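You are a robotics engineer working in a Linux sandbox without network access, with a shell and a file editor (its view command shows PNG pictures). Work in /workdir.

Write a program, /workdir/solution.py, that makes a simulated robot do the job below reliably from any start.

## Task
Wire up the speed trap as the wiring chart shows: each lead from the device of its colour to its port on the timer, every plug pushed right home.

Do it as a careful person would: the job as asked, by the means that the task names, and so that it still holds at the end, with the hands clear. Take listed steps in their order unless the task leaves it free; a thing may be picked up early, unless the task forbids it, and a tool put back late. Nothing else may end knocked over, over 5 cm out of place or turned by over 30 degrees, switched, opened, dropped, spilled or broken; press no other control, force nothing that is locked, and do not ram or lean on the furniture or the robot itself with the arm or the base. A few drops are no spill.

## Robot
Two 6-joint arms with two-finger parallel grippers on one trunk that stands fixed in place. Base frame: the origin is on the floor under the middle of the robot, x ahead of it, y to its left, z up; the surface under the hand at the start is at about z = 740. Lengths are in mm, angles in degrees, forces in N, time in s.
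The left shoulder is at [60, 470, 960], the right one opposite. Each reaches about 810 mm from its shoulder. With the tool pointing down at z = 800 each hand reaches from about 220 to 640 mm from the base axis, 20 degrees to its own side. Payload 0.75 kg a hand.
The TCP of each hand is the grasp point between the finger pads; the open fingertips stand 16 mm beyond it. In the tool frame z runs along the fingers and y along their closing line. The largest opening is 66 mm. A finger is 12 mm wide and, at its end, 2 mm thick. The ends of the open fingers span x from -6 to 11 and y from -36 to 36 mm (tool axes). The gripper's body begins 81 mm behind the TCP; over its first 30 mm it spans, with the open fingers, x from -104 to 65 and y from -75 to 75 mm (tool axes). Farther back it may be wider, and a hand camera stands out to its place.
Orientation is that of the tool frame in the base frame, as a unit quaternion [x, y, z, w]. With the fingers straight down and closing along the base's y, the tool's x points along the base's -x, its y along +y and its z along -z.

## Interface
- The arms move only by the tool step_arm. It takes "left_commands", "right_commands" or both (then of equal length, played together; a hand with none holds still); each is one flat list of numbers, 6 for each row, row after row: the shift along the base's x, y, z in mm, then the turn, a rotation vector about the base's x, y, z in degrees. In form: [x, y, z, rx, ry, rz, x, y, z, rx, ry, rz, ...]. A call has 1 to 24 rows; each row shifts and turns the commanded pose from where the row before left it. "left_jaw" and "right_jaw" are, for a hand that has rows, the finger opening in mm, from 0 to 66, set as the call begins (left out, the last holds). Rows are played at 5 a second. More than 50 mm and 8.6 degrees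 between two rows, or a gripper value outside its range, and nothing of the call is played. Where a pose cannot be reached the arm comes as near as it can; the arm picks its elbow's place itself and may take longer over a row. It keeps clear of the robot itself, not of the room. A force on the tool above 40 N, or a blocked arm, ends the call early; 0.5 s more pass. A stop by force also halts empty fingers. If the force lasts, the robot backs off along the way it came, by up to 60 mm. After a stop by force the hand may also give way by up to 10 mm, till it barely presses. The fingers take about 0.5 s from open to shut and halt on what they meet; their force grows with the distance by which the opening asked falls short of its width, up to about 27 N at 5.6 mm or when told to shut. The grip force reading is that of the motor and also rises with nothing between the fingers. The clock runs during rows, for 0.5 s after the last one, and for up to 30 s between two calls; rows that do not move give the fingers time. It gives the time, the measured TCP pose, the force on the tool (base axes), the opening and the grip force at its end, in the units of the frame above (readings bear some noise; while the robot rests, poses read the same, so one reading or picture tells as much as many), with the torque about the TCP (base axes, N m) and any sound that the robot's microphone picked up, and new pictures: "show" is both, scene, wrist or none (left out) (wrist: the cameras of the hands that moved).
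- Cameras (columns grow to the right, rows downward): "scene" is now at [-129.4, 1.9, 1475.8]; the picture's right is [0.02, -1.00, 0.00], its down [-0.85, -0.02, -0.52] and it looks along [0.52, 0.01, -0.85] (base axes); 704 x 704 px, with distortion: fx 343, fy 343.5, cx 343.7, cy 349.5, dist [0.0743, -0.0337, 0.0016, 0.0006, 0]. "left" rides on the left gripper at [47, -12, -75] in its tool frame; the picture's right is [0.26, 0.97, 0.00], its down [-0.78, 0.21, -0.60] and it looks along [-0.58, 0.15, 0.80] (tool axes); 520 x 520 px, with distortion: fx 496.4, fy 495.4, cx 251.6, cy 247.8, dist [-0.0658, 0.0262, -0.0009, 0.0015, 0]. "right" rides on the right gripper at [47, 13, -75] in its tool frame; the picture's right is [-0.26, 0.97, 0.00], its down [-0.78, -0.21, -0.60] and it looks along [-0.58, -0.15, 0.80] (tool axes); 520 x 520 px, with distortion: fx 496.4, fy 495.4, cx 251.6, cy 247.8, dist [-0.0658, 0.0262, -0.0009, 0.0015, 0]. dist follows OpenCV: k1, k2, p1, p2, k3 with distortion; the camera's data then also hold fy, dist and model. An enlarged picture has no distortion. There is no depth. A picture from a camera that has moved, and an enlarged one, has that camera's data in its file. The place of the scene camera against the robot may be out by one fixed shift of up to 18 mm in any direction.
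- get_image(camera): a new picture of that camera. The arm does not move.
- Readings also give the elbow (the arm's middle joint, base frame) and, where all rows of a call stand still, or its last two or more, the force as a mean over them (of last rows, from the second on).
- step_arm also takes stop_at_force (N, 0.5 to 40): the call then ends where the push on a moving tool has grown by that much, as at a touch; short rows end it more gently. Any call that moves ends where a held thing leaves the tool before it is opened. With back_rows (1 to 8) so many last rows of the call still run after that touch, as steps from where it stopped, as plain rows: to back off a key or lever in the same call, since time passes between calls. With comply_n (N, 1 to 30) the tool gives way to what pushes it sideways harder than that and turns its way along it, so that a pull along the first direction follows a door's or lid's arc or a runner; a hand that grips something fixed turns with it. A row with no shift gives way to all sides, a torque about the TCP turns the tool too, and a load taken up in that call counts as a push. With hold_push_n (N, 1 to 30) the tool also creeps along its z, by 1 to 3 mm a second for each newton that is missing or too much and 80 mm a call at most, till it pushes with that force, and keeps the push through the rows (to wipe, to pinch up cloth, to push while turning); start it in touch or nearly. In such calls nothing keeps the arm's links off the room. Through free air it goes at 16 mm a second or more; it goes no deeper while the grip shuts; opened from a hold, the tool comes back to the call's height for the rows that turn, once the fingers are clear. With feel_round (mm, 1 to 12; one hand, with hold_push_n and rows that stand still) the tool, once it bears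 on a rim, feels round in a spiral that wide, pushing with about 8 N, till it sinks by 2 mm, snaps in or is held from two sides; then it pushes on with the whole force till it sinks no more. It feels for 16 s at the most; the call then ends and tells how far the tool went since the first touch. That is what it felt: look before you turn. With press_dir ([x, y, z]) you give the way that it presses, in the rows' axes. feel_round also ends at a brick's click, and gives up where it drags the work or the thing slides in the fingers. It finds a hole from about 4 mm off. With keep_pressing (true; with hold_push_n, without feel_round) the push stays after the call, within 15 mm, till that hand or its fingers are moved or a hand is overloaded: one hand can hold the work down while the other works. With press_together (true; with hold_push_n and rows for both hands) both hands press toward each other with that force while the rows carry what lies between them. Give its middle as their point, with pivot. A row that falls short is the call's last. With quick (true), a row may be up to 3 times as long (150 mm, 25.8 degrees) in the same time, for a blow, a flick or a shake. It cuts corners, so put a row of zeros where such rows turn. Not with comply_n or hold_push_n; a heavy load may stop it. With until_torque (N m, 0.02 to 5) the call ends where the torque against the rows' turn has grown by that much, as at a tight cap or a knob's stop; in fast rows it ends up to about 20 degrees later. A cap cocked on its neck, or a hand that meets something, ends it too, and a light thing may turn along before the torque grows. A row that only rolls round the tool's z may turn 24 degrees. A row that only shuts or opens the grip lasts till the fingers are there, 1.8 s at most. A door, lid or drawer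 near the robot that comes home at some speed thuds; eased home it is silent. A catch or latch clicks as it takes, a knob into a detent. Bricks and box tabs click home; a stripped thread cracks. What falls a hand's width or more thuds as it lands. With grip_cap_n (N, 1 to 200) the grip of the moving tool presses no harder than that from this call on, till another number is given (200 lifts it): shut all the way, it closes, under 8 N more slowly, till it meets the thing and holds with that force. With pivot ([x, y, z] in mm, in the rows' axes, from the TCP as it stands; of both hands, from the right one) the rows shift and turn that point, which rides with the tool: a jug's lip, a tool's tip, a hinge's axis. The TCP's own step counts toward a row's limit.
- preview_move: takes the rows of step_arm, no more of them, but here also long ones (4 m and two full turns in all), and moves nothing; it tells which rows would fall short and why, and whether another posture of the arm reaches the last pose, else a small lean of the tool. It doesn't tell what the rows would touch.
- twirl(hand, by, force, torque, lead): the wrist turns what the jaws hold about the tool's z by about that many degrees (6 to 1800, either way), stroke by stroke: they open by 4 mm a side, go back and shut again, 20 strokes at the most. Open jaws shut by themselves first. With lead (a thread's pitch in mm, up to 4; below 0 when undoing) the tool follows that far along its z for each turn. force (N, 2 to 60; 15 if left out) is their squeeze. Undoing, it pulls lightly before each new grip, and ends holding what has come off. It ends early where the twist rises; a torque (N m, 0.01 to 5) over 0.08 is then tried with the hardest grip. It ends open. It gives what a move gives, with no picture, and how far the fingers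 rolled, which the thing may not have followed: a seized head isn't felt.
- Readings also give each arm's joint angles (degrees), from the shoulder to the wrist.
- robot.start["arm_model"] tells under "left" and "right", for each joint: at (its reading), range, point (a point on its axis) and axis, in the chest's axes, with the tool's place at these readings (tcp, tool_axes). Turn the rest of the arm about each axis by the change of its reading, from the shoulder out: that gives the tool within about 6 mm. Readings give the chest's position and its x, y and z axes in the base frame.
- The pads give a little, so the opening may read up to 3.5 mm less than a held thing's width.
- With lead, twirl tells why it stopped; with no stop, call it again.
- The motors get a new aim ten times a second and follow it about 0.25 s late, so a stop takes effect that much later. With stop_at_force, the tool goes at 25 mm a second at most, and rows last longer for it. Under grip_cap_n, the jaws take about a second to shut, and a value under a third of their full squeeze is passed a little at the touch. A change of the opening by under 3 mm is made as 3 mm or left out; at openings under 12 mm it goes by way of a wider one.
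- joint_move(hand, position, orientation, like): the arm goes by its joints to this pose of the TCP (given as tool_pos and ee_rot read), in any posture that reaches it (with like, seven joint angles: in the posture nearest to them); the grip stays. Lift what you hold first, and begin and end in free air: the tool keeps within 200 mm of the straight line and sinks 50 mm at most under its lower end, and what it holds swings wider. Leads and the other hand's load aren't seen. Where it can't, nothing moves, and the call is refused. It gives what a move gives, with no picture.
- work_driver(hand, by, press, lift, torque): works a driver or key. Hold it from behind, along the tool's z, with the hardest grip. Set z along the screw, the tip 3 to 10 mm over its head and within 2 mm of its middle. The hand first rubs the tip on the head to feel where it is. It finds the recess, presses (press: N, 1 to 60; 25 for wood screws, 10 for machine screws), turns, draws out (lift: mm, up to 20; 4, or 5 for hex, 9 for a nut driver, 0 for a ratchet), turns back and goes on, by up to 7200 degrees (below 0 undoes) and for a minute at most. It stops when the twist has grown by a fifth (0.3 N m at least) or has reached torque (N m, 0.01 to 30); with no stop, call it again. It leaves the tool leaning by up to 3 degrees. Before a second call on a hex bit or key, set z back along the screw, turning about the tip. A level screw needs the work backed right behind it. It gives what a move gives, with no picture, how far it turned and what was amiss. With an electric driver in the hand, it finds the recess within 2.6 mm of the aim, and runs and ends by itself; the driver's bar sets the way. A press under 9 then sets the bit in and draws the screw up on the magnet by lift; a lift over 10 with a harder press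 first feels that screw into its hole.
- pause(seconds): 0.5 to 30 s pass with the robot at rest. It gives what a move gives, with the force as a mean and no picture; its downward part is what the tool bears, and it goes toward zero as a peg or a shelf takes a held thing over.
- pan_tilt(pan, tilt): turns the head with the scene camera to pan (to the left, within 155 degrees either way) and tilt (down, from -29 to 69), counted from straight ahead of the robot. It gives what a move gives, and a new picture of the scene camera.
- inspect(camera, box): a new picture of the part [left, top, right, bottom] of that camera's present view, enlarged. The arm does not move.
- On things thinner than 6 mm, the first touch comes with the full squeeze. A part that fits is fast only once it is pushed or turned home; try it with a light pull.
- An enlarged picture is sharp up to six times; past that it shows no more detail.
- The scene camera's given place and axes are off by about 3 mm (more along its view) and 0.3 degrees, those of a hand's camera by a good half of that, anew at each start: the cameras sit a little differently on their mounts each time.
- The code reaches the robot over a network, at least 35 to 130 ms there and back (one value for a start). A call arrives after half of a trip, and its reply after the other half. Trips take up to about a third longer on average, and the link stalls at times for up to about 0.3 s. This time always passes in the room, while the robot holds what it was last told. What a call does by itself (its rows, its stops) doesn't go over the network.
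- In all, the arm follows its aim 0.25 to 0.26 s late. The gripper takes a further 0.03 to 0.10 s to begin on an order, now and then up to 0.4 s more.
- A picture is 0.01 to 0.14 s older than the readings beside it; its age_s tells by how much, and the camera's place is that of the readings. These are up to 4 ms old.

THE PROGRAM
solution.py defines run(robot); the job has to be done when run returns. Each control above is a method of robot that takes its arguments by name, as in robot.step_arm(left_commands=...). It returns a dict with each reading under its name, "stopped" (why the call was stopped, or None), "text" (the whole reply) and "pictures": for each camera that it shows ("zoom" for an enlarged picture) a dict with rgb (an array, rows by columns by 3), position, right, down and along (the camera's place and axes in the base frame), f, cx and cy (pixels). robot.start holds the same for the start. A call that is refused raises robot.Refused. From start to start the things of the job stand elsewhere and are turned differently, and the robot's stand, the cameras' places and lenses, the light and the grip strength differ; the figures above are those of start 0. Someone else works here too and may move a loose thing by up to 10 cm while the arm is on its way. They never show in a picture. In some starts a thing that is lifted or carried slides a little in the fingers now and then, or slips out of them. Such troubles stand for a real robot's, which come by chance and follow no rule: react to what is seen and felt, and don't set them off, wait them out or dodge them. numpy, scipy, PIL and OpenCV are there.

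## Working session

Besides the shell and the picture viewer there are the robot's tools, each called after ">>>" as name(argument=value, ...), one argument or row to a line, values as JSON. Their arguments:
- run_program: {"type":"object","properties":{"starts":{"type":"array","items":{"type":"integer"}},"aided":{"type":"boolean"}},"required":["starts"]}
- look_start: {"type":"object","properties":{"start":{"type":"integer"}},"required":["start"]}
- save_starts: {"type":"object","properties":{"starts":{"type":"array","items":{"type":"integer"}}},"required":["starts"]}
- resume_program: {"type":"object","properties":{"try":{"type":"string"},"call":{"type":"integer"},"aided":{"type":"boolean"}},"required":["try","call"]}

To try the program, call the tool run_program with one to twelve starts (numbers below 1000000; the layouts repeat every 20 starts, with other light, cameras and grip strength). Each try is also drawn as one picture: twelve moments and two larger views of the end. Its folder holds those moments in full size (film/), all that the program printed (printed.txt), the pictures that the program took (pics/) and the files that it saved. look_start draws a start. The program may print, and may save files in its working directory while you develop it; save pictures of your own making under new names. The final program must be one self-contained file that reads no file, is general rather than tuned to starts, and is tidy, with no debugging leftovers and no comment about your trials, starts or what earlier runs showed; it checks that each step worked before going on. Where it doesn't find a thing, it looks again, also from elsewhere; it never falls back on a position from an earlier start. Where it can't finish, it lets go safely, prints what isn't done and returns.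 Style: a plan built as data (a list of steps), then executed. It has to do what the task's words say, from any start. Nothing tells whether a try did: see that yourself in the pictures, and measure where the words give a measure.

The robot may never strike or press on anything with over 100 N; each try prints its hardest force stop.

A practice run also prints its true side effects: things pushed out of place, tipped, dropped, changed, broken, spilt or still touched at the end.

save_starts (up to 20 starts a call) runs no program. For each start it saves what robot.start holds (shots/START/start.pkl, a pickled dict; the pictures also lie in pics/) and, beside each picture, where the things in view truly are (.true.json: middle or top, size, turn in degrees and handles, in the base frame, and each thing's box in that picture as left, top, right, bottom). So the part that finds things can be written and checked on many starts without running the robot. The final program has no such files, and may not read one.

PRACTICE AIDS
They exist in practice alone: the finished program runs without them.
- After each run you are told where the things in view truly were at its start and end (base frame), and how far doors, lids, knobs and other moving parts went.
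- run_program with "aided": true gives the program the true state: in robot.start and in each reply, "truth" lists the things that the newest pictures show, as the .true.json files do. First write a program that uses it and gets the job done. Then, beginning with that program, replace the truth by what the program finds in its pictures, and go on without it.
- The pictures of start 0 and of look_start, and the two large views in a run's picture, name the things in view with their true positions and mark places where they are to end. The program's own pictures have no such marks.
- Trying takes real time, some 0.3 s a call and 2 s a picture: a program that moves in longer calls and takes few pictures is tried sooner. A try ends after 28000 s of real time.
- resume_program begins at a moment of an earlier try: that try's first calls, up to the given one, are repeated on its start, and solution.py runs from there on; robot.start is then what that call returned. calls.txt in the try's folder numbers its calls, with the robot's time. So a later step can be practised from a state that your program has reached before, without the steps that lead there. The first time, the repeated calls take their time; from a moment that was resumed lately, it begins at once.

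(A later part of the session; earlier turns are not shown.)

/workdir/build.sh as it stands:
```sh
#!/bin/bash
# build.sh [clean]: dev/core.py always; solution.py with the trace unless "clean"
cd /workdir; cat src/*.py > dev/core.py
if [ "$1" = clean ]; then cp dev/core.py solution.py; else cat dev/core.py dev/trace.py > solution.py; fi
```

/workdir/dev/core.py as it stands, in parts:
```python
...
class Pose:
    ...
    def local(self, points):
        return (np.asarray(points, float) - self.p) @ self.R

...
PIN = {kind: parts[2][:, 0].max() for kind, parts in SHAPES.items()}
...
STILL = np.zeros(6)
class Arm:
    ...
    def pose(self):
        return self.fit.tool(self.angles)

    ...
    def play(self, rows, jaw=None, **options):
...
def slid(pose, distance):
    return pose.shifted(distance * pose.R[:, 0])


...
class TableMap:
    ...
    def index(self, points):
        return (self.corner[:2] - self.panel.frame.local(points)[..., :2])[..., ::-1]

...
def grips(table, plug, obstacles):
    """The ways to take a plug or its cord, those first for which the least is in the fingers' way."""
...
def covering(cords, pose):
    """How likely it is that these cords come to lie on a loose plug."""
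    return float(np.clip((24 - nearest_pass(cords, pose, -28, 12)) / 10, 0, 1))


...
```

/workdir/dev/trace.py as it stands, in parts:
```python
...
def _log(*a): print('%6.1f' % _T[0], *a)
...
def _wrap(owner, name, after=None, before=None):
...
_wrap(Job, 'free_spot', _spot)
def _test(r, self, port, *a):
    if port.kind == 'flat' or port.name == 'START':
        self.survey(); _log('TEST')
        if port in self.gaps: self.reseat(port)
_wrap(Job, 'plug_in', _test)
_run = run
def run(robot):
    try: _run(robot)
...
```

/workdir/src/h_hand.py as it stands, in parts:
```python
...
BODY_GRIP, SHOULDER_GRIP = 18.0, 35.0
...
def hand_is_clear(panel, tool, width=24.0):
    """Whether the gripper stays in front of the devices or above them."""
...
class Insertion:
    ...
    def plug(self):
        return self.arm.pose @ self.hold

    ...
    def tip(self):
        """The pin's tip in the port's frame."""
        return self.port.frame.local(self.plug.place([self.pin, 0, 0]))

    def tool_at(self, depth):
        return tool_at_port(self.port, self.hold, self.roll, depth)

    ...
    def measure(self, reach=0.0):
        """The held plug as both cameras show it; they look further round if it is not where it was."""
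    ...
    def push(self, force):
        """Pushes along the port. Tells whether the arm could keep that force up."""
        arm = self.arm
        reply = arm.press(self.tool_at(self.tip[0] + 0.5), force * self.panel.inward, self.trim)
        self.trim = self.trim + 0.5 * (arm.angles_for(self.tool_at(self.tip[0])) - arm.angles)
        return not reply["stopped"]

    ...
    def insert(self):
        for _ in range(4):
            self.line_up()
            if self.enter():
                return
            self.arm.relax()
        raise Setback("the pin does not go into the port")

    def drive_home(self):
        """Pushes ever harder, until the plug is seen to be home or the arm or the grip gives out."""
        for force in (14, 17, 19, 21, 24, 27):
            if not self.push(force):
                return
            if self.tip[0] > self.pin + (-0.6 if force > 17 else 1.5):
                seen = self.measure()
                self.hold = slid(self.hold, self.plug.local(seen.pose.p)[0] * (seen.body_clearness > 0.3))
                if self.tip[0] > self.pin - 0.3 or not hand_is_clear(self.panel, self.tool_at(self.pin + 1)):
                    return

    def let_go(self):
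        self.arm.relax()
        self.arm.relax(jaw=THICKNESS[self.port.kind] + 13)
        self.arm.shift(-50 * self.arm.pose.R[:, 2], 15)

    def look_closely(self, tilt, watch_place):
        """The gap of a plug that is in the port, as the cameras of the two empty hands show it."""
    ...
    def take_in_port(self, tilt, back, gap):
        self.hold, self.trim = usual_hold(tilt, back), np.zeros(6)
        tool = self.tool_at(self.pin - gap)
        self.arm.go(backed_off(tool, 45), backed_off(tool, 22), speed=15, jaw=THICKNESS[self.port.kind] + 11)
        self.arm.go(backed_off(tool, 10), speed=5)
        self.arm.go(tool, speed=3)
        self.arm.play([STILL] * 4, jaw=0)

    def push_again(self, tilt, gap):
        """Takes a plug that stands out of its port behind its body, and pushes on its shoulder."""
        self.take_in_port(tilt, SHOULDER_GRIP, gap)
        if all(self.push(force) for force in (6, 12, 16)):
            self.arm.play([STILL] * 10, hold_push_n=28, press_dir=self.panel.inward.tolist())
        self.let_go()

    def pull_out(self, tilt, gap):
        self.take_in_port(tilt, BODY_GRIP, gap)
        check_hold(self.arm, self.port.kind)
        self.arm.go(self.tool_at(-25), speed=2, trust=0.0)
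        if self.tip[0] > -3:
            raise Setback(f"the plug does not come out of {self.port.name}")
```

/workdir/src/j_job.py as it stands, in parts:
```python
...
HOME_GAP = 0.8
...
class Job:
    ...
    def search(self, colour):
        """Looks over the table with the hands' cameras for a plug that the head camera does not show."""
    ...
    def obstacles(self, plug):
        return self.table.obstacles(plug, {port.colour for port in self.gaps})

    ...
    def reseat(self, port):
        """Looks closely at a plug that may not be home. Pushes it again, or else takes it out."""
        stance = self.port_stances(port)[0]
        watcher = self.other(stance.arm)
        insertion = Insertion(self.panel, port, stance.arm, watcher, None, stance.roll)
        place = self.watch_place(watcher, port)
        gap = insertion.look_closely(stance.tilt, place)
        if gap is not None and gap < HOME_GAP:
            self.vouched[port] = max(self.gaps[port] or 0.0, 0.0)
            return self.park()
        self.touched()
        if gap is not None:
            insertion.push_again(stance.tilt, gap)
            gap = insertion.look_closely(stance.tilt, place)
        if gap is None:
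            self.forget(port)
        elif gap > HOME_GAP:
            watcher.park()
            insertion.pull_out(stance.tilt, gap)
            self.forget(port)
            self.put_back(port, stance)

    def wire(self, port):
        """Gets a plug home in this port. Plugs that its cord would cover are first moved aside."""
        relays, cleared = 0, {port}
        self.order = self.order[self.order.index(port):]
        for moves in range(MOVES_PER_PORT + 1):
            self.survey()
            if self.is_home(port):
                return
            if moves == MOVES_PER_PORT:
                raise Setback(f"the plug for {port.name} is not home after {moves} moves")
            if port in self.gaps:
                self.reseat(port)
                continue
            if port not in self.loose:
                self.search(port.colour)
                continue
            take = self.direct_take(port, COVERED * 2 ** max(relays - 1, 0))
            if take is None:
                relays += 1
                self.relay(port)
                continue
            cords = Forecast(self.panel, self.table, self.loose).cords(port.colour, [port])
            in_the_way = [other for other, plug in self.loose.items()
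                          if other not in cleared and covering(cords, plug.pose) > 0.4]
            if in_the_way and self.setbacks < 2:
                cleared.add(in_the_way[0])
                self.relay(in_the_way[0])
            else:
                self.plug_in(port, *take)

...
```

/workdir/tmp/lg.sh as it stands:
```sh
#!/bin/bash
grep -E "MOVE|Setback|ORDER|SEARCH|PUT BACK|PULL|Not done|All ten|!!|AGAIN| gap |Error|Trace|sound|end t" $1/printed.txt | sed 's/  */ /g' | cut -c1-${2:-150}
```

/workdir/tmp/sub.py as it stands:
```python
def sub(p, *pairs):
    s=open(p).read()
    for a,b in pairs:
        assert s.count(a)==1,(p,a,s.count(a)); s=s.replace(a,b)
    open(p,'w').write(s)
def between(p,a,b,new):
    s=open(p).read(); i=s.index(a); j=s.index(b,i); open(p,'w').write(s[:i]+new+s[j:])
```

```bash
cd /workdir && python3 - <<'E'
import sys; sys.path.insert(0,'tmp')
from sub import *
between('src/h_hand.py','    def drive_home(','    def let_go','''    def shove(self, force):
        """Builds up a push that the arm can keep up, and lets the robot's own force control add to it."""
        if all(self.push(share * force) for share in (0.4, 0.75, 1.0)):
            self.arm.play([STILL] * 10, hold_push_n=23, press_dir=self.panel.inward.tolist())

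    def drive_home(self):
        """Pushes ever harder, until the plug is seen to be home or the arm or the grip gives out."""
        for force in (14, 17, 19, 21, 24, 27):
            if not self.push(force):
                if self.tip[0] < self.pin - 0.8:
                    self.shove(min(force - 3, 17))
                return
            if self.tip[0] > self.pin + (-0.6 if force > 17 else 1.5):
                seen = self.measure()
                self.hold = slid(self.hold, self.plug.local(seen.pose.p)[0] * (seen.body_clearness > 0.3))
                if self.tip[0] > self.pin - 0.3 or not hand_is_clear(self.panel, self.tool_at(self.pin + 1)):
                    return

''')
between('src/h_hand.py','    def push_again(','    def pull_out','''    def push_again(self, tilt, back, gap):
        """Takes a plug that stands out of its port so far behind its front, and pushes it."""
        self.take_in_port(tilt, back, gap)
        self.shove(16)
        self.let_go()

''')
sub('src/j_job.py',('''        if gap is not None:
            insertion.push_again(stance.tilt, gap)
            gap = insertion.look_closely(stance.tilt, place)
''','''        barely_in = gap is not None and PIN[port.kind] - gap < 6.5
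        for back in [BODY_GRIP] * int(barely_in) + [SHOULDER_GRIP]:
            if gap is not None and gap > HOME_GAP:
                insertion.push_again(stance.tilt, back, gap)
                gap = insertion.look_closely(stance.tilt, place)
'''),
('''            in_the_way = [other for other, plug in self.loose.items()
                          if other not in cleared and covering(cords, plug.pose) > 0.4]
''','''            in_the_way = [other for other, plug in self.loose.items()
                          if other not in cleared and covering(cords, plug.pose) > 0.4
                          and not grips(self.table, plug, self.obstacles(plug))[0].remote]
'''))
s=open('dev/trace.py').read()
i=s.index('def _test('); j=s.index('_run = run\n'); s=s[:i]+"_wrap(Insertion, 'shove', lambda r, self, f: _log('  SHOVED', self.tip, self.arm.force, self.arm.width))\n"+s[j:]
open('dev/trace.py','w').write(s)
E
sed -i 's/|AGAIN|/|AGAIN|SHOVED|/' tmp/lg.sh; ./build.sh; python3 -c "import solution"; grep -l "left the tool" runs/02*/printed.txt; grep -h "measure d" runs/02[5-7]*/printed.txt | python3 -c "
import sys,re,numpy as np
M=np.array([re.search(r'moved \[(.*?)\]',l)[1].split() for l in sys.stdin],float); print(len(M)); print(M[(np.abs(M[:,:3]).max(1)>4)|(np.abs(M[:,3:]).max(1)>6)].round(1).tolist())"
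```

```text
runs/025_start1/printed.txt
runs/025_start6/printed.txt
runs/027_start13/printed.txt
746
[[-14.1, 0.2, 10.7, -0.7, -10.8, 0.2], [-4.4, 0.0, -0.8, 0.1, 0.0, 0.3], [-4.5, 0.3, -1.1, 0.0, 0.8, 0.6], [4.0, 1.8, -0.6, 0.1, -1.3, 0.4], [-10.3, 0.2, -2.3, 0.2, 1.2, -0.0], [-5.4, 0.3, -0.4, 0.0, 0.8, 0.6], [4.5, 0.6, -2.8, 0.1, 12.7, 0.6], [1.2, 0.4, 0.2, -0.3, -8.9, 1.0], [-2.0, 0.0, -1.6, -0.0, 9.8, 0.1]]
```

>>> run_program(
  starts=[120,222,324,425,526,627,733,838,941,1043,1150,1254],
)

```text
start 120: the simulator could not run this start; take another

start 222: the program ran to its end; ended at 1027 s after 557 calls; force stops 0; side effects: none; picture: runs/028_start222/film.png
truly, at the start (base frame, mm): white lead middle [284.0, 173.0, 742.0]; white plug middle [397.0, 210.0, 746.0], turned -83.0 degrees; white plug middle [403.0, 164.0, 746.0], turned -83.0 degrees; green lead middle [270.0, -46.0, 742.0]; green plug middle [391.0, -37.0, 746.0], turned -97.0 degrees; green plug middle [386.0, -83.0, 746.0], turned -97.0 degrees; yellow lead middle [290.0, 260.0, 742.0]; yellow plug middle [406.0, 294.0, 746.0], turned -85.0 degrees; yellow plug middle [410.0, 248.0, 746.0], turned -85.0 degrees; blue lead middle [324.0, -196.0, 742.0]; blue plug middle [432.0, -146.0, 746.0], turned -76.0 degrees; blue plug middle [443.0, -191.0, 746.0], turned -76.0 degrees; red lead middle [314.0, 89.0, 742.0]; red plug middle [435.0, 95.0, 746.0], turned -98.0 degrees; red plug middle [429.0, 49.0, 746.0], turned -98.0 degrees
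truly, at the end (base frame, mm): white lead middle [386.0, 232.0, 758.0]; white plug middle [491.0, 335.0, 776.0], turned -90.0 degrees; white plug middle [491.0, 131.0, 776.0], turned -90.0 degrees; green lead middle [377.0, 142.0, 758.0]; green plug middle [493.0, 201.0, 776.0], turned -90.0 degrees; green plug middle [493.0, 89.0, 776.0], turned -90.0 degrees; yellow lead middle [389.0, 161.0, 762.0]; yellow plug middle [493.0, 269.0, 776.0], turned -90.0 degrees; yellow plug middle [493.0, 47.0, 776.0], turned -90.0 degrees; blue lead middle [385.0, -98.0, 762.0]; blue plug middle [490.0, 5.0, 776.0], turned -89.0 degrees; blue plug middle [490.0, -199.0, 776.0], turned -90.0 degrees; red lead middle [376.0, -76.0, 757.0]; red plug middle [493.0, -37.0, 776.0], turned -90.0 degrees; red plug middle [493.0, -107.0, 776.0], turned -90.0 degrees; red t-shirt middle [683.0, -399.0, 772.0], its own corners (two of the hem, then the upper outer ends) [[604.0, -404.0, 741.0], [676.0, -394.0, 741.0], [732.0, -497.0, 741.0], [628.0, -322.0, 741.0]], the middle of its top edge [766.0, -421.0, 745.0], 20% lying open
                                                                                                                                                                                                                                                                                                                                                                                                                                                                                                                                                                                                                                                                                                                                                                                                                                                                                                                                                                                                                                                                                                                                                                                                                                                                                                                      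                                                                                                                                                                                                                                                                                                                                                                                                                                                                                                                                                                                                                                                                                                                                                                                                                                                                                                                                                                                                                                                                                                                                                                                                                                                                   end t=1026

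start 324: the program did not end by itself; ended at 406 s after 261 calls; force stops 0; side effects: none; picture: runs/028_start324/film.png
truly, at the start (base frame, mm): white lead middle [302.0, 183.0, 742.0]; white plug middle [412.0, 235.0, 746.0], turned -74.0 degrees; white plug middle [418.0, 188.0, 746.0], turned -77.0 degrees; green lead middle [291.0, 46.0, 742.0]; green plug middle [413.0, 49.0, 746.0], turned -100.0 degrees; green plug middle [405.0, 3.0, 746.0], turned -100.0 degrees; yellow lead middle [326.0, 399.0, 742.0]; yellow plug middle [445.0, 374.0, 746.0], turned -113.0 degrees; yellow plug middle [427.0, 331.0, 746.0], turned -113.0 degrees; blue lead middle [294.0, -86.0, 742.0]; blue plug middle [412.0, -66.0, 746.0], turned -92.0 degrees; blue plug middle [410.0, -112.0, 746.0], turned -92.0 degrees; red lead middle [276.0, 76.0, 746.0]; red plug middle [383.0, 127.0, 746.0], turned 119.0 degrees; red plug middle [392.0, 77.0, 746.0], turned 87.0 degrees
truly, at the end (base frame, mm): white lead middle [349.0, 176.0, 751.0]; white plug middle [416.0, 240.0, 746.0], turned -86.0 degrees; white plug middle [491.0, 181.0, 776.0], turned -89.0 degrees; green lead middle [311.0, 20.0, 742.0]; green plug middle [415.0, 50.0, 746.0], turned -103.0 degrees; green plug middle [440.0, -25.0, 746.0], turned -104.0 degrees; yellow lead middle [389.0, 207.0, 761.0]; yellow plug middle [493.0, 319.0, 776.0], turned -90.0 degrees; yellow plug middle [493.0, 97.0, 776.0], turned -90.0 degrees; blue lead middle [283.0, -96.0, 742.0]; blue plug middle [387.0, -81.0, 746.0], turned -99.0 degrees; blue plug middle [410.0, -112.0, 746.0], turned -92.0 degrees; red lead middle [380.0, -26.0, 764.0]; red plug middle [493.0, 13.0, 776.0], turned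 90.0 degrees; red plug middle [493.0, -57.0, 776.0], turned 90.0 degrees; red t-shirt middle [683.0, -348.0, 772.0], its own corners (two of the hem, then the upper outer ends) [[604.0, -353.0, 741.0], [676.0, -344.0, 741.0], [733.0, -447.0, 741.0], [628.0, -272.0, 741.0]], the middle of its top edge [767.0, -370.0, 745.0], 20% lying open
17 [14.7   0.65 -0.27] [0.3  0.45 0.18] [-26.9   2.1   2.4] 10.6
 340.9   push 19 [15.1   0.49 -0.58] [0.32 0.44 0.08] [-26.3   4.    1.2] 10.6
 340.9   measure d023 n 21 q [] sup [0.61 0.25 0.   0.77 0.58 0.  ] moved [ 0.09 -0.81  1.57 -0.02 -0.88 -1.  ] tip [15.19 -0.56  1.21] [ 0.3  -0.44 -0.92] anch [ 0.23 -0.29  0.27] [-0.07  0.07  0.04]
 340.9   letgo [15.18  0.49 -0.58] [-26.3   4.    1.2] 10.6
 351.0 SURVEY d024 home 4 tRESET:-0.6/0.76 RESET:-0.2/0.51 tFINISH:-0.0/0.78 FINISH:-0.3/0.46 | w0.80 w0.78 g0.68 g0.65 b0.77 b0.64
 351.0 MOVE plug white timer DC IN left tilt 18 roll 0 (-74 94 13) grip 18/-0 (6.5, 6.5) cost 0.0 burden 0.0 
 358.2   learn 6 [ 1.04  0.41 -0.38 -3.99  0.79  0.47 11.94 -6.67  1.01]
 358.2   hover d025 moved [0.34 0.18 0.24]
 364.8   down [ 0.26 -1.48  0.53 -0.34 -0.16 -0.27] [0.5 0.  1.3]
 367.3   width 10.6
 374.3   learn 6 [-0.87 -0.18 -0.27  2.9  -0.55  1.54  7.59 -5.96 -2.01]
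 377.2   approach (-21, -18) [-17.85   0.1    0.77] [ 0.   -0.02 -0.01] [-2.9  3.   1.1]
 377.2   measure d026 n 1 q [0.57, 0.53] sup [0.44 0.79 0.06 0.52 0.81 0.83] moved [ 1.02 -0.02 -0.25  0.04 -1.15 -0.19] tip [-16.83   0.04   0.71] [ 0.04 -1.17 -0.19] anch [ 0.01 -0.34 -0.04] [0.16 0.07 0.27]
 380.0   approach (-14, -11) [-10.91   0.02   0.34] [0.08 0.04 0.  ] [-3.3  2.8  1.5]
 380.0   measure d027 n 1 q [0.56, 0.53] sup [0.58 0.81 0.07 0.51 0.77 0.81] moved [ 0.01  0.01  0.04  0.04 -0.06 -0.02] tip [-10.9    0.03   0.39] [ 0.12 -0.01 -0.02] anch [-0.02 -0.32 -0.08] [0.11 0.22 0.47]
 384.8   approach (-7, -4, -1.5) [-1.56 -0.21 -0.26] [ 0.11 -0.04  0.04] [-1.9  1.7  1.2]
 386.5   approach (3,) [ 0.68 -0.07 -0.61] [0.07 0.05 0.21] [-7.2  4.8  3. ]
 387.7   push 3 [ 1.68  0.29 -0.36] [0.09 0.12 0.11] [-6.5  0.9  0.1] 10.6
 389.1   push 6 [ 3.07  0.3  -0.3 ] [ 0.05 -0.07 -0.33] [-7.9  3.3 -0.7] 10.6
 390.5   push 8 [ 4.17  0.21 -0.44] [ 0.06 -0.16 -0.29] [-10.1   3.4  -1.6] 10.6
 391.8   push 11 [ 5.19  0.34 -0.25] [ 0.36 -0.09 -0.66] [-14.5   2.5  -2.5] 10.6
 393.2   push 14 [ 6.11  0.37 -0.32] [ 0.18 -0.16 -0.09] [-16.    2.1  -2.8] 10.6
 394.6   push 17 [10.35  0.66  1.4 ] [ 0.11 -0.58 -0.16] [-18.4   1.3  -3. ] 10.6
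 396.0   push 19 [10.74  0.36  0.95] [ 0.5  -0.06 -0.22] [-27.8   5.9   1.4] 10.6
 396.0   measure d028 n 1 q [] sup [0.7  0.87 0.   0.49 0.45 0.  ] moved [-0.33  0.1  -0.96  0.04  1.96  0.35] tip [10.41  0.52 -0.33] [0.54 1.9  0.13] anch [-0.02 -0.32 -0.08] [0.11 0.22 0.47]
 396.0   letgo [10.41  0.36  0.95] [-27.8   5.9   1.4] 10.6

start 425: the simulator could not run this start; take another

start 526: the program ran to its end; ended at 1752 s after 1015 calls; force stops 0; side effects: none; picture: runs/028_start526/film.png
truly, at the start (base frame, mm): white lead middle [294.0, 199.0, 742.0]; white plug middle [412.0, 210.0, 746.0], turned -96.0 degrees; white plug middle [407.0, 164.0, 746.0], turned -96.0 degrees; green lead middle [309.0, -23.0, 742.0]; green plug middle [429.0, -36.0, 746.0], turned -107.0 degrees; green plug middle [416.0, -80.0, 746.0], turned -107.0 degrees; yellow lead middle [326.0, 318.0, 742.0]; yellow plug middle [447.0, 331.0, 746.0], turned -95.0 degrees; yellow plug middle [443.0, 285.0, 746.0], turned -95.0 degrees; blue lead middle [328.0, -194.0, 742.0]; blue plug middle [440.0, -154.0, 746.0], turned -82.0 degrees; blue plug middle [447.0, -199.0, 746.0], turned -82.0 degrees; red lead middle [312.0, 85.0, 742.0]; red plug middle [432.0, 68.0, 746.0], turned -109.0 degrees; red plug middle [417.0, 24.0, 746.0], turned -109.0 degrees
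truly, at the end (base frame, mm): white lead middle [394.0, 218.0, 758.0]; white plug middle [490.0, 334.0, 775.0], turned -88.0 degrees; white plug middle [491.0, 131.0, 776.0], turned -90.0 degrees; green lead middle [377.0, 145.0, 757.0]; green plug middle [493.0, 201.0, 776.0], turned -90.0 degrees; green plug middle [493.0, 89.0, 776.0], turned -90.0 degrees; yellow lead middle [389.0, 168.0, 760.0]; yellow plug middle [493.0, 269.0, 776.0], turned -90.0 degrees; yellow plug middle [492.0, 48.0, 776.0], turned -92.0 degrees; blue lead middle [389.0, -81.0, 764.0]; blue plug middle [487.0, 11.0, 777.0], turned -109.0 degrees; blue plug middle [490.0, -199.0, 776.0], turned -90.0 degrees; red lead middle [376.0, -76.0, 757.0]; red plug middle [493.0, -37.0, 776.0], turned -90.0 degrees; red plug middle [493.0, -107.0, 776.0], turned -90.0 degrees
                                                                                                                                                                                                                                                                                                                                                                                                                                                                                                                                                                                                                                                                                                                                                                                                                                                                                                                                                                                                                                                                                                                                                                                                                                                                                                                                                                                                                                                                                                                                                                                                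                                                                                                                                                                                                                                                                                                                                                                                                                                                                                                                                                                                                                                                                                                                                                                                                                                                                                                                                                                                         end t=1752

start 627: the program ran to its end; ended at 1012 s after 522 calls; force stops 0; side effects: none; picture: runs/028_start627/film.png
truly, at the start (base frame, mm): white lead middle [354.0, 122.0, 743.0]; white plug middle [439.0, 204.0, 746.0], turned -57.0 degrees; white plug middle [464.0, 167.0, 746.0], turned -56.0 degrees; green lead middle [277.0, -19.0, 742.0]; green plug middle [396.0, -44.0, 746.0], turned -113.0 degrees; green plug middle [377.0, -87.0, 746.0], turned -113.0 degrees; yellow lead middle [325.0, 272.0, 742.0]; yellow plug middle [423.0, 344.0, 746.0], turned -65.0 degrees; yellow plug middle [442.0, 302.0, 746.0], turned -65.0 degrees; blue lead middle [281.0, -181.0, 742.0]; blue plug middle [392.0, -137.0, 746.0], turned -79.0 degrees; blue plug middle [400.0, -183.0, 746.0], turned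 -79.0 degrees; red lead middle [347.0, 59.0, 745.0]; red plug middle [458.0, 103.0, 746.0], turned 114.0 degrees; red plug middle [461.0, 60.0, 746.0], turned 87.0 degrees
truly, at the end (base frame, mm): white lead middle [390.0, 220.0, 760.0]; white plug middle [491.0, 335.0, 776.0], turned -90.0 degrees; white plug middle [491.0, 131.0, 776.0], turned -90.0 degrees; green lead middle [377.0, 148.0, 760.0]; green plug middle [493.0, 201.0, 776.0], turned -90.0 degrees; green plug middle [493.0, 89.0, 776.0], turned -90.0 degrees; yellow lead middle [391.0, 174.0, 760.0]; yellow plug middle [493.0, 269.0, 776.0], turned -90.0 degrees; yellow plug middle [493.0, 47.0, 776.0], turned -91.0 degrees; blue lead middle [385.0, -98.0, 762.0]; blue plug middle [490.0, 5.0, 776.0], turned -90.0 degrees; blue plug middle [491.0, -199.0, 776.0], turned -90.0 degrees; red lead middle [381.0, -76.0, 762.0]; red plug middle [493.0, -37.0, 776.0], turned 90.0 degrees; red plug middle [493.0, -107.0, 776.0], turned 90.0 degrees; red t-shirt middle [683.0, -398.0, 772.0], its own corners (two of the hem, then the upper outer ends) [[604.0, -403.0, 741.0], [676.0, -394.0, 741.0], [733.0, -497.0, 741.0], [628.0, -322.0, 741.0]], the middle of its top edge [767.0, -420.0, 745.0], 20% lying open
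                                                                                                                                                                                                                                                                                                                                                                                                                                                                                                                                                                                                                                                                                                                                                                                                                                                                                                                                                                                                                                                                                                                                                                                                                                                                                                                                                                                                                                                                                                                                                                                                                                                                                                                                                                                                                                                                                                                                                                                                                                                                                                                                                                                                                                                                                                                                                                                                                                                                                                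                                                                                         end t=1010

start 733: the program ran to its end; ended at 901 s after 506 calls; force stops 0; side effects: none; picture: runs/028_start733/film.png
truly, at the start (base frame, mm): white lead middle [329.0, 187.0, 742.0]; white plug middle [448.0, 178.0, 746.0], turned -106.0 degrees; white plug middle [435.0, 133.0, 746.0], turned -106.0 degrees; green lead middle [293.0, -22.0, 742.0]; green plug middle [414.0, -20.0, 746.0], turned -100.0 degrees; green plug middle [406.0, -66.0, 746.0], turned -100.0 degrees; yellow lead middle [314.0, 347.0, 742.0]; yellow plug middle [424.0, 294.0, 746.0], turned -126.0 degrees; yellow plug middle [397.0, 257.0, 746.0], turned -126.0 degrees; blue lead middle [330.0, -112.0, 742.0]; blue plug middle [449.0, -117.0, 746.0], turned -104.0 degrees; blue plug middle [438.0, -161.0, 746.0], turned -104.0 degrees; red lead middle [317.0, 49.0, 742.0]; red plug middle [438.0, 63.0, 746.0], turned -94.0 degrees; red plug middle [434.0, 17.0, 746.0], turned -94.0 degrees
truly, at the end (base frame, mm): white lead middle [386.0, 233.0, 758.0]; white plug middle [491.0, 335.0, 776.0], turned -90.0 degrees; white plug middle [491.0, 131.0, 776.0], turned -90.0 degrees; green lead middle [377.0, 143.0, 758.0]; green plug middle [493.0, 201.0, 776.0], turned -90.0 degrees; green plug middle [493.0, 89.0, 776.0], turned -90.0 degrees; yellow lead middle [388.0, 161.0, 763.0]; yellow plug middle [493.0, 269.0, 776.0], turned -90.0 degrees; yellow plug middle [493.0, 47.0, 776.0], turned -90.0 degrees; blue lead middle [386.0, -98.0, 759.0]; blue plug middle [490.0, 5.0, 776.0], turned -89.0 degrees; blue plug middle [490.0, -199.0, 776.0], turned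 -90.0 degrees; red lead middle [375.0, -77.0, 759.0]; red plug middle [493.0, -37.0, 776.0], turned -90.0 degrees; red plug middle [493.0, -107.0, 776.0], turned -90.0 degrees; red t-shirt middle [683.0, -399.0, 772.0], its own corners (two of the hem, then the upper outer ends) [[604.0, -404.0, 741.0], [676.0, -394.0, 741.0], [732.0, -497.0, 741.0], [628.0, -322.0, 741.0]], the middle of its top edge [766.0, -421.0, 745.0], 20% lying open
                                                                                                                                                                                                                                                                                                                                                                                                                                                                                                                                                                                                                                                                                                                                                                                                                                                                                                                                                                                                                                                                                                                                                                                                                                                                                                                                                                                                                                                                                                                                                                                                                                                                                                                                                                                                                                                                                                                                                                                                                                   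                                                                                                                                                                                                                                                                                                                                                                                                                                                                                                                                                       end t=900

start 838: the program ran to its end; ended at 1127 s after 579 calls; force stops 0; side effects: none; picture: runs/028_start838/film.png
truly, at the start (base frame, mm): white lead middle [334.0, 124.0, 743.0]; white plug middle [418.0, 209.0, 746.0], turned -56.0 degrees; white plug middle [444.0, 170.0, 746.0], turned -56.0 degrees; green lead middle [353.0, 34.0, 744.0]; green plug middle [472.0, 13.0, 746.0], turned -112.0 degrees; green plug middle [457.0, -29.0, 746.0], turned -112.0 degrees; yellow lead middle [360.0, 368.0, 742.0]; yellow plug middle [478.0, 394.0, 746.0], turned -89.0 degrees; yellow plug middle [479.0, 348.0, 746.0], turned -89.0 degrees; blue lead middle [389.0, -115.0, 742.0]; blue plug middle [507.0, -102.0, 746.0], turned -95.0 degrees; blue plug middle [503.0, -148.0, 746.0], turned -95.0 degrees; red lead middle [377.0, 64.0, 744.0]; red plug middle [485.0, 113.0, 746.0], turned -82.0 degrees; red plug middle [500.0, 71.0, 746.0], turned -76.0 degrees
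truly, at the end (base frame, mm): white lead middle [455.0, 277.0, 759.0]; white plug middle [540.0, 385.0, 776.0], turned -89.0 degrees; white plug middle [541.0, 181.0, 776.0], turned -91.0 degrees; green lead middle [429.0, 204.0, 755.0]; green plug middle [543.0, 251.0, 776.0], turned -90.0 degrees; green plug middle [543.0, 139.0, 776.0], turned -90.0 degrees; yellow lead middle [440.0, 217.0, 760.0]; yellow plug middle [543.0, 319.0, 776.0], turned -90.0 degrees; yellow plug middle [543.0, 97.0, 776.0], turned -91.0 degrees; blue lead middle [435.0, -47.0, 761.0]; blue plug middle [540.0, 55.0, 776.0], turned -90.0 degrees; blue plug middle [540.0, -149.0, 776.0], turned -90.0 degrees; red lead middle [426.0, -26.0, 757.0]; red plug middle [543.0, 13.0, 776.0], turned -90.0 degrees; red plug middle [543.0, -57.0, 776.0], turned -90.0 degrees
                                                                                                                                                                                                                                                                                                                                                                                                                                                                                                                                                                                                                                                                                                                                                                                                                                                                                                                                                                                                                                                                                                                                                                                                                                                                                                                                                                                                                                                                                                                                                                                                  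                                                                                                                                                                                                                                                                                                                                                                                                                                                                                                                                                                                                                                                                                                                                                                                                                                                                                                                                                                                       end t=1126

start 941: the simulator could not run this start; take another

start 1043: the simulator could not run this start; take another

start 1150: the program ran to its end; ended at 924 s after 515 calls; force stops 0; side effects: none; picture: runs/028_start1150/film.png
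truly, at the start (base frame, mm): white lead middle [289.0, 177.0, 742.0]; white plug middle [405.0, 205.0, 746.0], turned -87.0 degrees; white plug middle [407.0, 159.0, 746.0], turned -87.0 degrees; green lead middle [331.0, -56.0, 743.0]; green plug middle [446.0, -67.0, 746.0], turned -110.0 degrees; green plug middle [443.0, -113.0, 746.0], turned -109.0 degrees; yellow lead middle [337.0, 311.0, 742.0]; yellow plug middle [458.0, 309.0, 746.0], turned -102.0 degrees; yellow plug middle [449.0, 264.0, 746.0], turned -102.0 degrees; blue lead middle [265.0, -174.0, 742.0]; blue plug middle [372.0, -122.0, 746.0], turned -75.0 degrees; blue plug middle [384.0, -166.0, 746.0], turned -75.0 degrees; red lead middle [304.0, 4.0, 743.0]; red plug middle [428.0, 36.0, 746.0], turned -85.0 degrees; red plug middle [416.0, -4.0, 746.0], turned -79.0 degrees
truly, at the end (base frame, mm): white lead middle [386.0, 232.0, 758.0]; white plug middle [491.0, 335.0, 776.0], turned -90.0 degrees; white plug middle [491.0, 131.0, 776.0], turned -90.0 degrees; green lead middle [377.0, 141.0, 758.0]; green plug middle [493.0, 201.0, 776.0], turned -90.0 degrees; green plug middle [493.0, 89.0, 776.0], turned -90.0 degrees; yellow lead middle [389.0, 161.0, 762.0]; yellow plug middle [493.0, 269.0, 776.0], turned -90.0 degrees; yellow plug middle [493.0, 47.0, 776.0], turned -90.0 degrees; blue lead middle [385.0, -97.0, 760.0]; blue plug middle [490.0, 4.0, 776.0], turned -89.0 degrees; blue plug middle [490.0, -199.0, 776.0], turned -90.0 degrees; red lead middle [376.0, -84.0, 758.0]; red plug middle [493.0, -37.0, 776.0], turned -90.0 degrees; red plug middle [493.0, -107.0, 776.0], turned -90.0 degrees; red t-shirt middle [683.0, -399.0, 772.0], its own corners (two of the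 hem, then the upper outer ends) [[604.0, -404.0, 741.0], [676.0, -394.0, 741.0], [732.0, -497.0, 741.0], [628.0, -322.0, 741.0]], the middle of its top edge [766.0, -421.0, 745.0], 20% lying open
                                                                                                                                                                                                                                                                                                                                                                                                                                                                                                                                                                                                                                                                                                                                                                                                                                                                                                                                                                                                                                                                                                                                                                                                                                                                                                                                                                                                                                                                                                                                                                                                                                                                                                                                                                                                                                                                                                                                                                                                                                                                                                                                                                                                                                                                                           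                                                                                                                                                                                                                                                                                               end t=923

start 1254: the program ran to its end; ended at 1115 s after 584 calls; force stops 1, the hardest at 40 N; side effects: none; picture: runs/028_start1254/film.png
truly, at the start (base frame, mm): white lead middle [366.0, 265.0, 747.0]; white plug middle [484.0, 255.0, 746.0], turned -107.0 degrees; white plug middle [470.0, 211.0, 746.0], turned -107.0 degrees; green lead middle [326.0, -14.0, 742.0]; green plug middle [438.0, 33.0, 746.0], turned -78.0 degrees; green plug middle [447.0, -12.0, 746.0], turned -78.0 degrees; yellow lead middle [284.0, 235.0, 742.0]; yellow plug middle [376.0, 313.0, 746.0], turned -60.0 degrees; yellow plug middle [399.0, 273.0, 746.0], turned -60.0 degrees; blue lead middle [382.0, -204.0, 742.0]; blue plug middle [483.0, -142.0, 746.0], turned -69.0 degrees; blue plug middle [499.0, -185.0, 746.0], turned -69.0 degrees; red lead middle [354.0, 147.0, 742.0]; red plug middle [475.0, 161.0, 746.0], turned -95.0 degrees; red plug middle [471.0, 115.0, 746.0], turned -95.0 degrees
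truly, at the end (base frame, mm): white lead middle [435.0, 280.0, 759.0]; white plug middle [541.0, 385.0, 776.0], turned -89.0 degrees; white plug middle [541.0, 181.0, 776.0], turned -90.0 degrees; green lead middle [427.0, 191.0, 758.0]; green plug middle [543.0, 251.0, 776.0], turned -90.0 degrees; green plug middle [543.0, 139.0, 776.0], turned -90.0 degrees; yellow lead middle [438.0, 211.0, 763.0]; yellow plug middle [543.0, 319.0, 776.0], turned -90.0 degrees; yellow plug middle [543.0, 97.0, 776.0], turned -90.0 degrees; blue lead middle [435.0, -47.0, 762.0]; blue plug middle [540.0, 55.0, 776.0], turned -90.0 degrees; blue plug middle [541.0, -149.0, 776.0], turned -90.0 degrees; red lead middle [425.0, -25.0, 758.0]; red plug middle [543.0, 13.0, 776.0], turned -90.0 degrees; red plug middle [543.0, -57.0, 776.0], turned -90.0 degrees
                                                                                                                                                                                                                                                                                                                                                                                                                                                                                                                                                                                                                                                                                                                                                                                                                                                                                                                                                                                                                                                                                                                                                                                                                                                                                                                                                                                                                                                                                                                                                                                                  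                                                                                                                                                                                                                                                                                                                                                                                                                                                                                                                                                                                                                                                                                                                                                                                                                                                                                                                                                                                       end t=1114
```

```bash
cd /workdir; ls runs | tail -20; tail -30 runs/028_start324/printed.txt | cut -c1-250; tail -8 runs/028_start324/calls.txt | cut -c1-300
```

```text
027_start1
027_start12
027_start13
027_start14
027_start16
027_start17
027_start19
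027_start9
028_start1043
028_start1150
028_start120
028_start1254
028_start222
028_start324
028_start425
028_start526
028_start627
028_start733
028_start838
028_start941
 334.4   push 6 [ 5.19  0.47 -0.11] [ 0.06 -0.04 -0.02] [-9.9  1.6  1.4] 10.6
 335.6   push 8 [ 8.32  0.45 -0.02] [ 0.04 -0.22 -0.01] [-11.2   0.9  -1.5] 10.6
 337.0   push 11 [10.06  0.5  -0.04] [-0.04 -0.08 -0.12] [-17.4   2.9   1.4] 10.6
 338.4   push 14 [14.32  0.63  0.14] [-0.07 -0.45 -0.08] [-13.6   0.7  -3.8] 10.6
 339.7   push 17 [14.7   0.65 -0.27] [0.3  0.45 0.18] [-26.9   2.1   2.4] 10.6
 340.9   push 19 [15.1   0.49 -0.58] [0.32 0.44 0.08] [-26.3   4.    1.2] 10.6
 340.9   measure d023 n 21 q [] sup [0.61 0.25 0.   0.77 0.58 0.  ] moved [ 0.09 -0.81  1.57 -0.02 -0.88 -1.  ] tip [15.19 -0.56  1.21] [ 0.3  -0.44 -0.92] anch [ 0.23 -0.29  0.27] [-0.07  0.07  0.04]
 340.9   letgo [15.18  0.49 -0.58] [-26.3   4.    1.2] 10.6
 351.0 SURVEY d024 home 4 tRESET:-0.6/0.76 RESET:-0.2/0.51 tFINISH:-0.0/0.78 FINISH:-0.3/0.46 | w0.80 w0.78 g0.68 g0.65 b0.77 b0.64
 351.0 MOVE plug white timer DC IN left tilt 18 roll 0 (-74 94 13) grip 18/-0 (6.5, 6.5) cost 0.0 burden 0.0 
 358.2   learn 6 [ 1.04  0.41 -0.38 -3.99  0.79  0.47 11.94 -6.67  1.01]
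 358.2   hover d025 moved [0.34 0.18 0.24]
 364.8   down [ 0.26 -1.48  0.53 -0.34 -0.16 -0.27] [0.5 0.  1.3]
 367.3   width 10.6
 374.3   learn 6 [-0.87 -0.18 -0.27  2.9  -0.55  1.54  7.59 -5.96 -2.01]
 377.2   approach (-21, -18) [-17.85   0.1    0.77] [ 0.   -0.02 -0.01] [-2.9  3.   1.1]
 377.2   measure d026 n 1 q [0.57, 0.53] sup [0.44 0.79 0.06 0.52 0.81 0.83] moved [ 1.02 -0.02 -0.25  0.04 -1.15 -0.19] tip [-16.83   0.04   0.71] [ 0.04 -1.17 -0.19] anch [ 0.01 -0.34 -0.04] [0.16 0.07 0.27]
 380.0   approach (-14, -11) [-10.91   0.02   0.34] [0.08 0.04 0.  ] [-3.3  2.8  1.5]
 380.0   measure d027 n 1 q [0.56, 0.53] sup [0.58 0.81 0.07 0.51 0.77 0.81] moved [ 0.01  0.01  0.04  0.04 -0.06 -0.02] tip [-10.9    0.03   0.39] [ 0.12 -0.01 -0.02] anch [-0.02 -0.32 -0.08] [0.11 0.22 0.47]
 384.8   approach (-7, -4, -1.5) [-1.56 -0.21 -0.26] [ 0.11 -0.04  0.04] [-1.9  1.7  1.2]
 386.5   approach (3,) [ 0.68 -0.07 -0.61] [0.07 0.05 0.21] [-7.2  4.8  3. ]
 387.7   push 3 [ 1.68  0.29 -0.36] [0.09 0.12 0.11] [-6.5  0.9  0.1] 10.6
 389.1   push 6 [ 3.07  0.3  -0.3 ] [ 0.05 -0.07 -0.33] [-7.9  3.3 -0.7] 10.6
 390.5   push 8 [ 4.17  0.21 -0.44] [ 0.06 -0.16 -0.29] [-10.1   3.4  -1.6] 10.6
 391.8   push 11 [ 5.19  0.34 -0.25] [ 0.36 -0.09 -0.66] [-14.5   2.5  -2.5] 10.6
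 393.2   push 14 [ 6.11  0.37 -0.32] [ 0.18 -0.16 -0.09] [-16.    2.1  -2.8] 10.6
 394.6   push 17 [10.35  0.66  1.4 ] [ 0.11 -0.58 -0.16] [-18.4   1.3  -3. ] 10.6
 396.0   push 19 [10.74  0.36  0.95] [ 0.5  -0.06 -0.22] [-27.8   5.9   1.4] 10.6
 396.0   measure d028 n 1 q [] sup [0.7  0.87 0.   0.49 0.45 0.  ] moved [-0.33  0.1  -0.96  0.04  1.96  0.35] tip [10.41  0.52 -0.33] [0.54 1.9  0.13] anch [-0.02 -0.32 -0.08] [0.11 0.22 0.47]
 396.0   letgo [10.41  0.36  0.95] [-27.8   5.9   1.4] 10.6
254 397.4 s step_arm
255 398.3 s step_arm
256 399.9 s step_arm
257 402.5 s step_arm
258 405.7 s step_arm
259 405.7 s inspect
260 405.8 s inspect
261 405.9 s inspect
```

```bash
cd /workdir; wc -l src/*.py; cat tmp/lg.sh
```

```text
  104 src/a_head.py
   89 src/b_view.py
  177 src/c_panel.py
   90 src/d_locate.py
  163 src/e_plug.py
  264 src/f_arm.py
  244 src/g_table.py
  199 src/h_hand.py
  126 src/i_order.py
  431 src/j_job.py
   52 src/k_run.py
 1939 total
#!/bin/bash
grep -E "MOVE|Setback|ORDER|SEARCH|PUT BACK|PULL|Not done|All ten|!!|AGAIN|SHOVED| gap |Error|Trace|sound|end t" $1/printed.txt | sed 's/  */ /g' | cut -c1-${2:-150}
```

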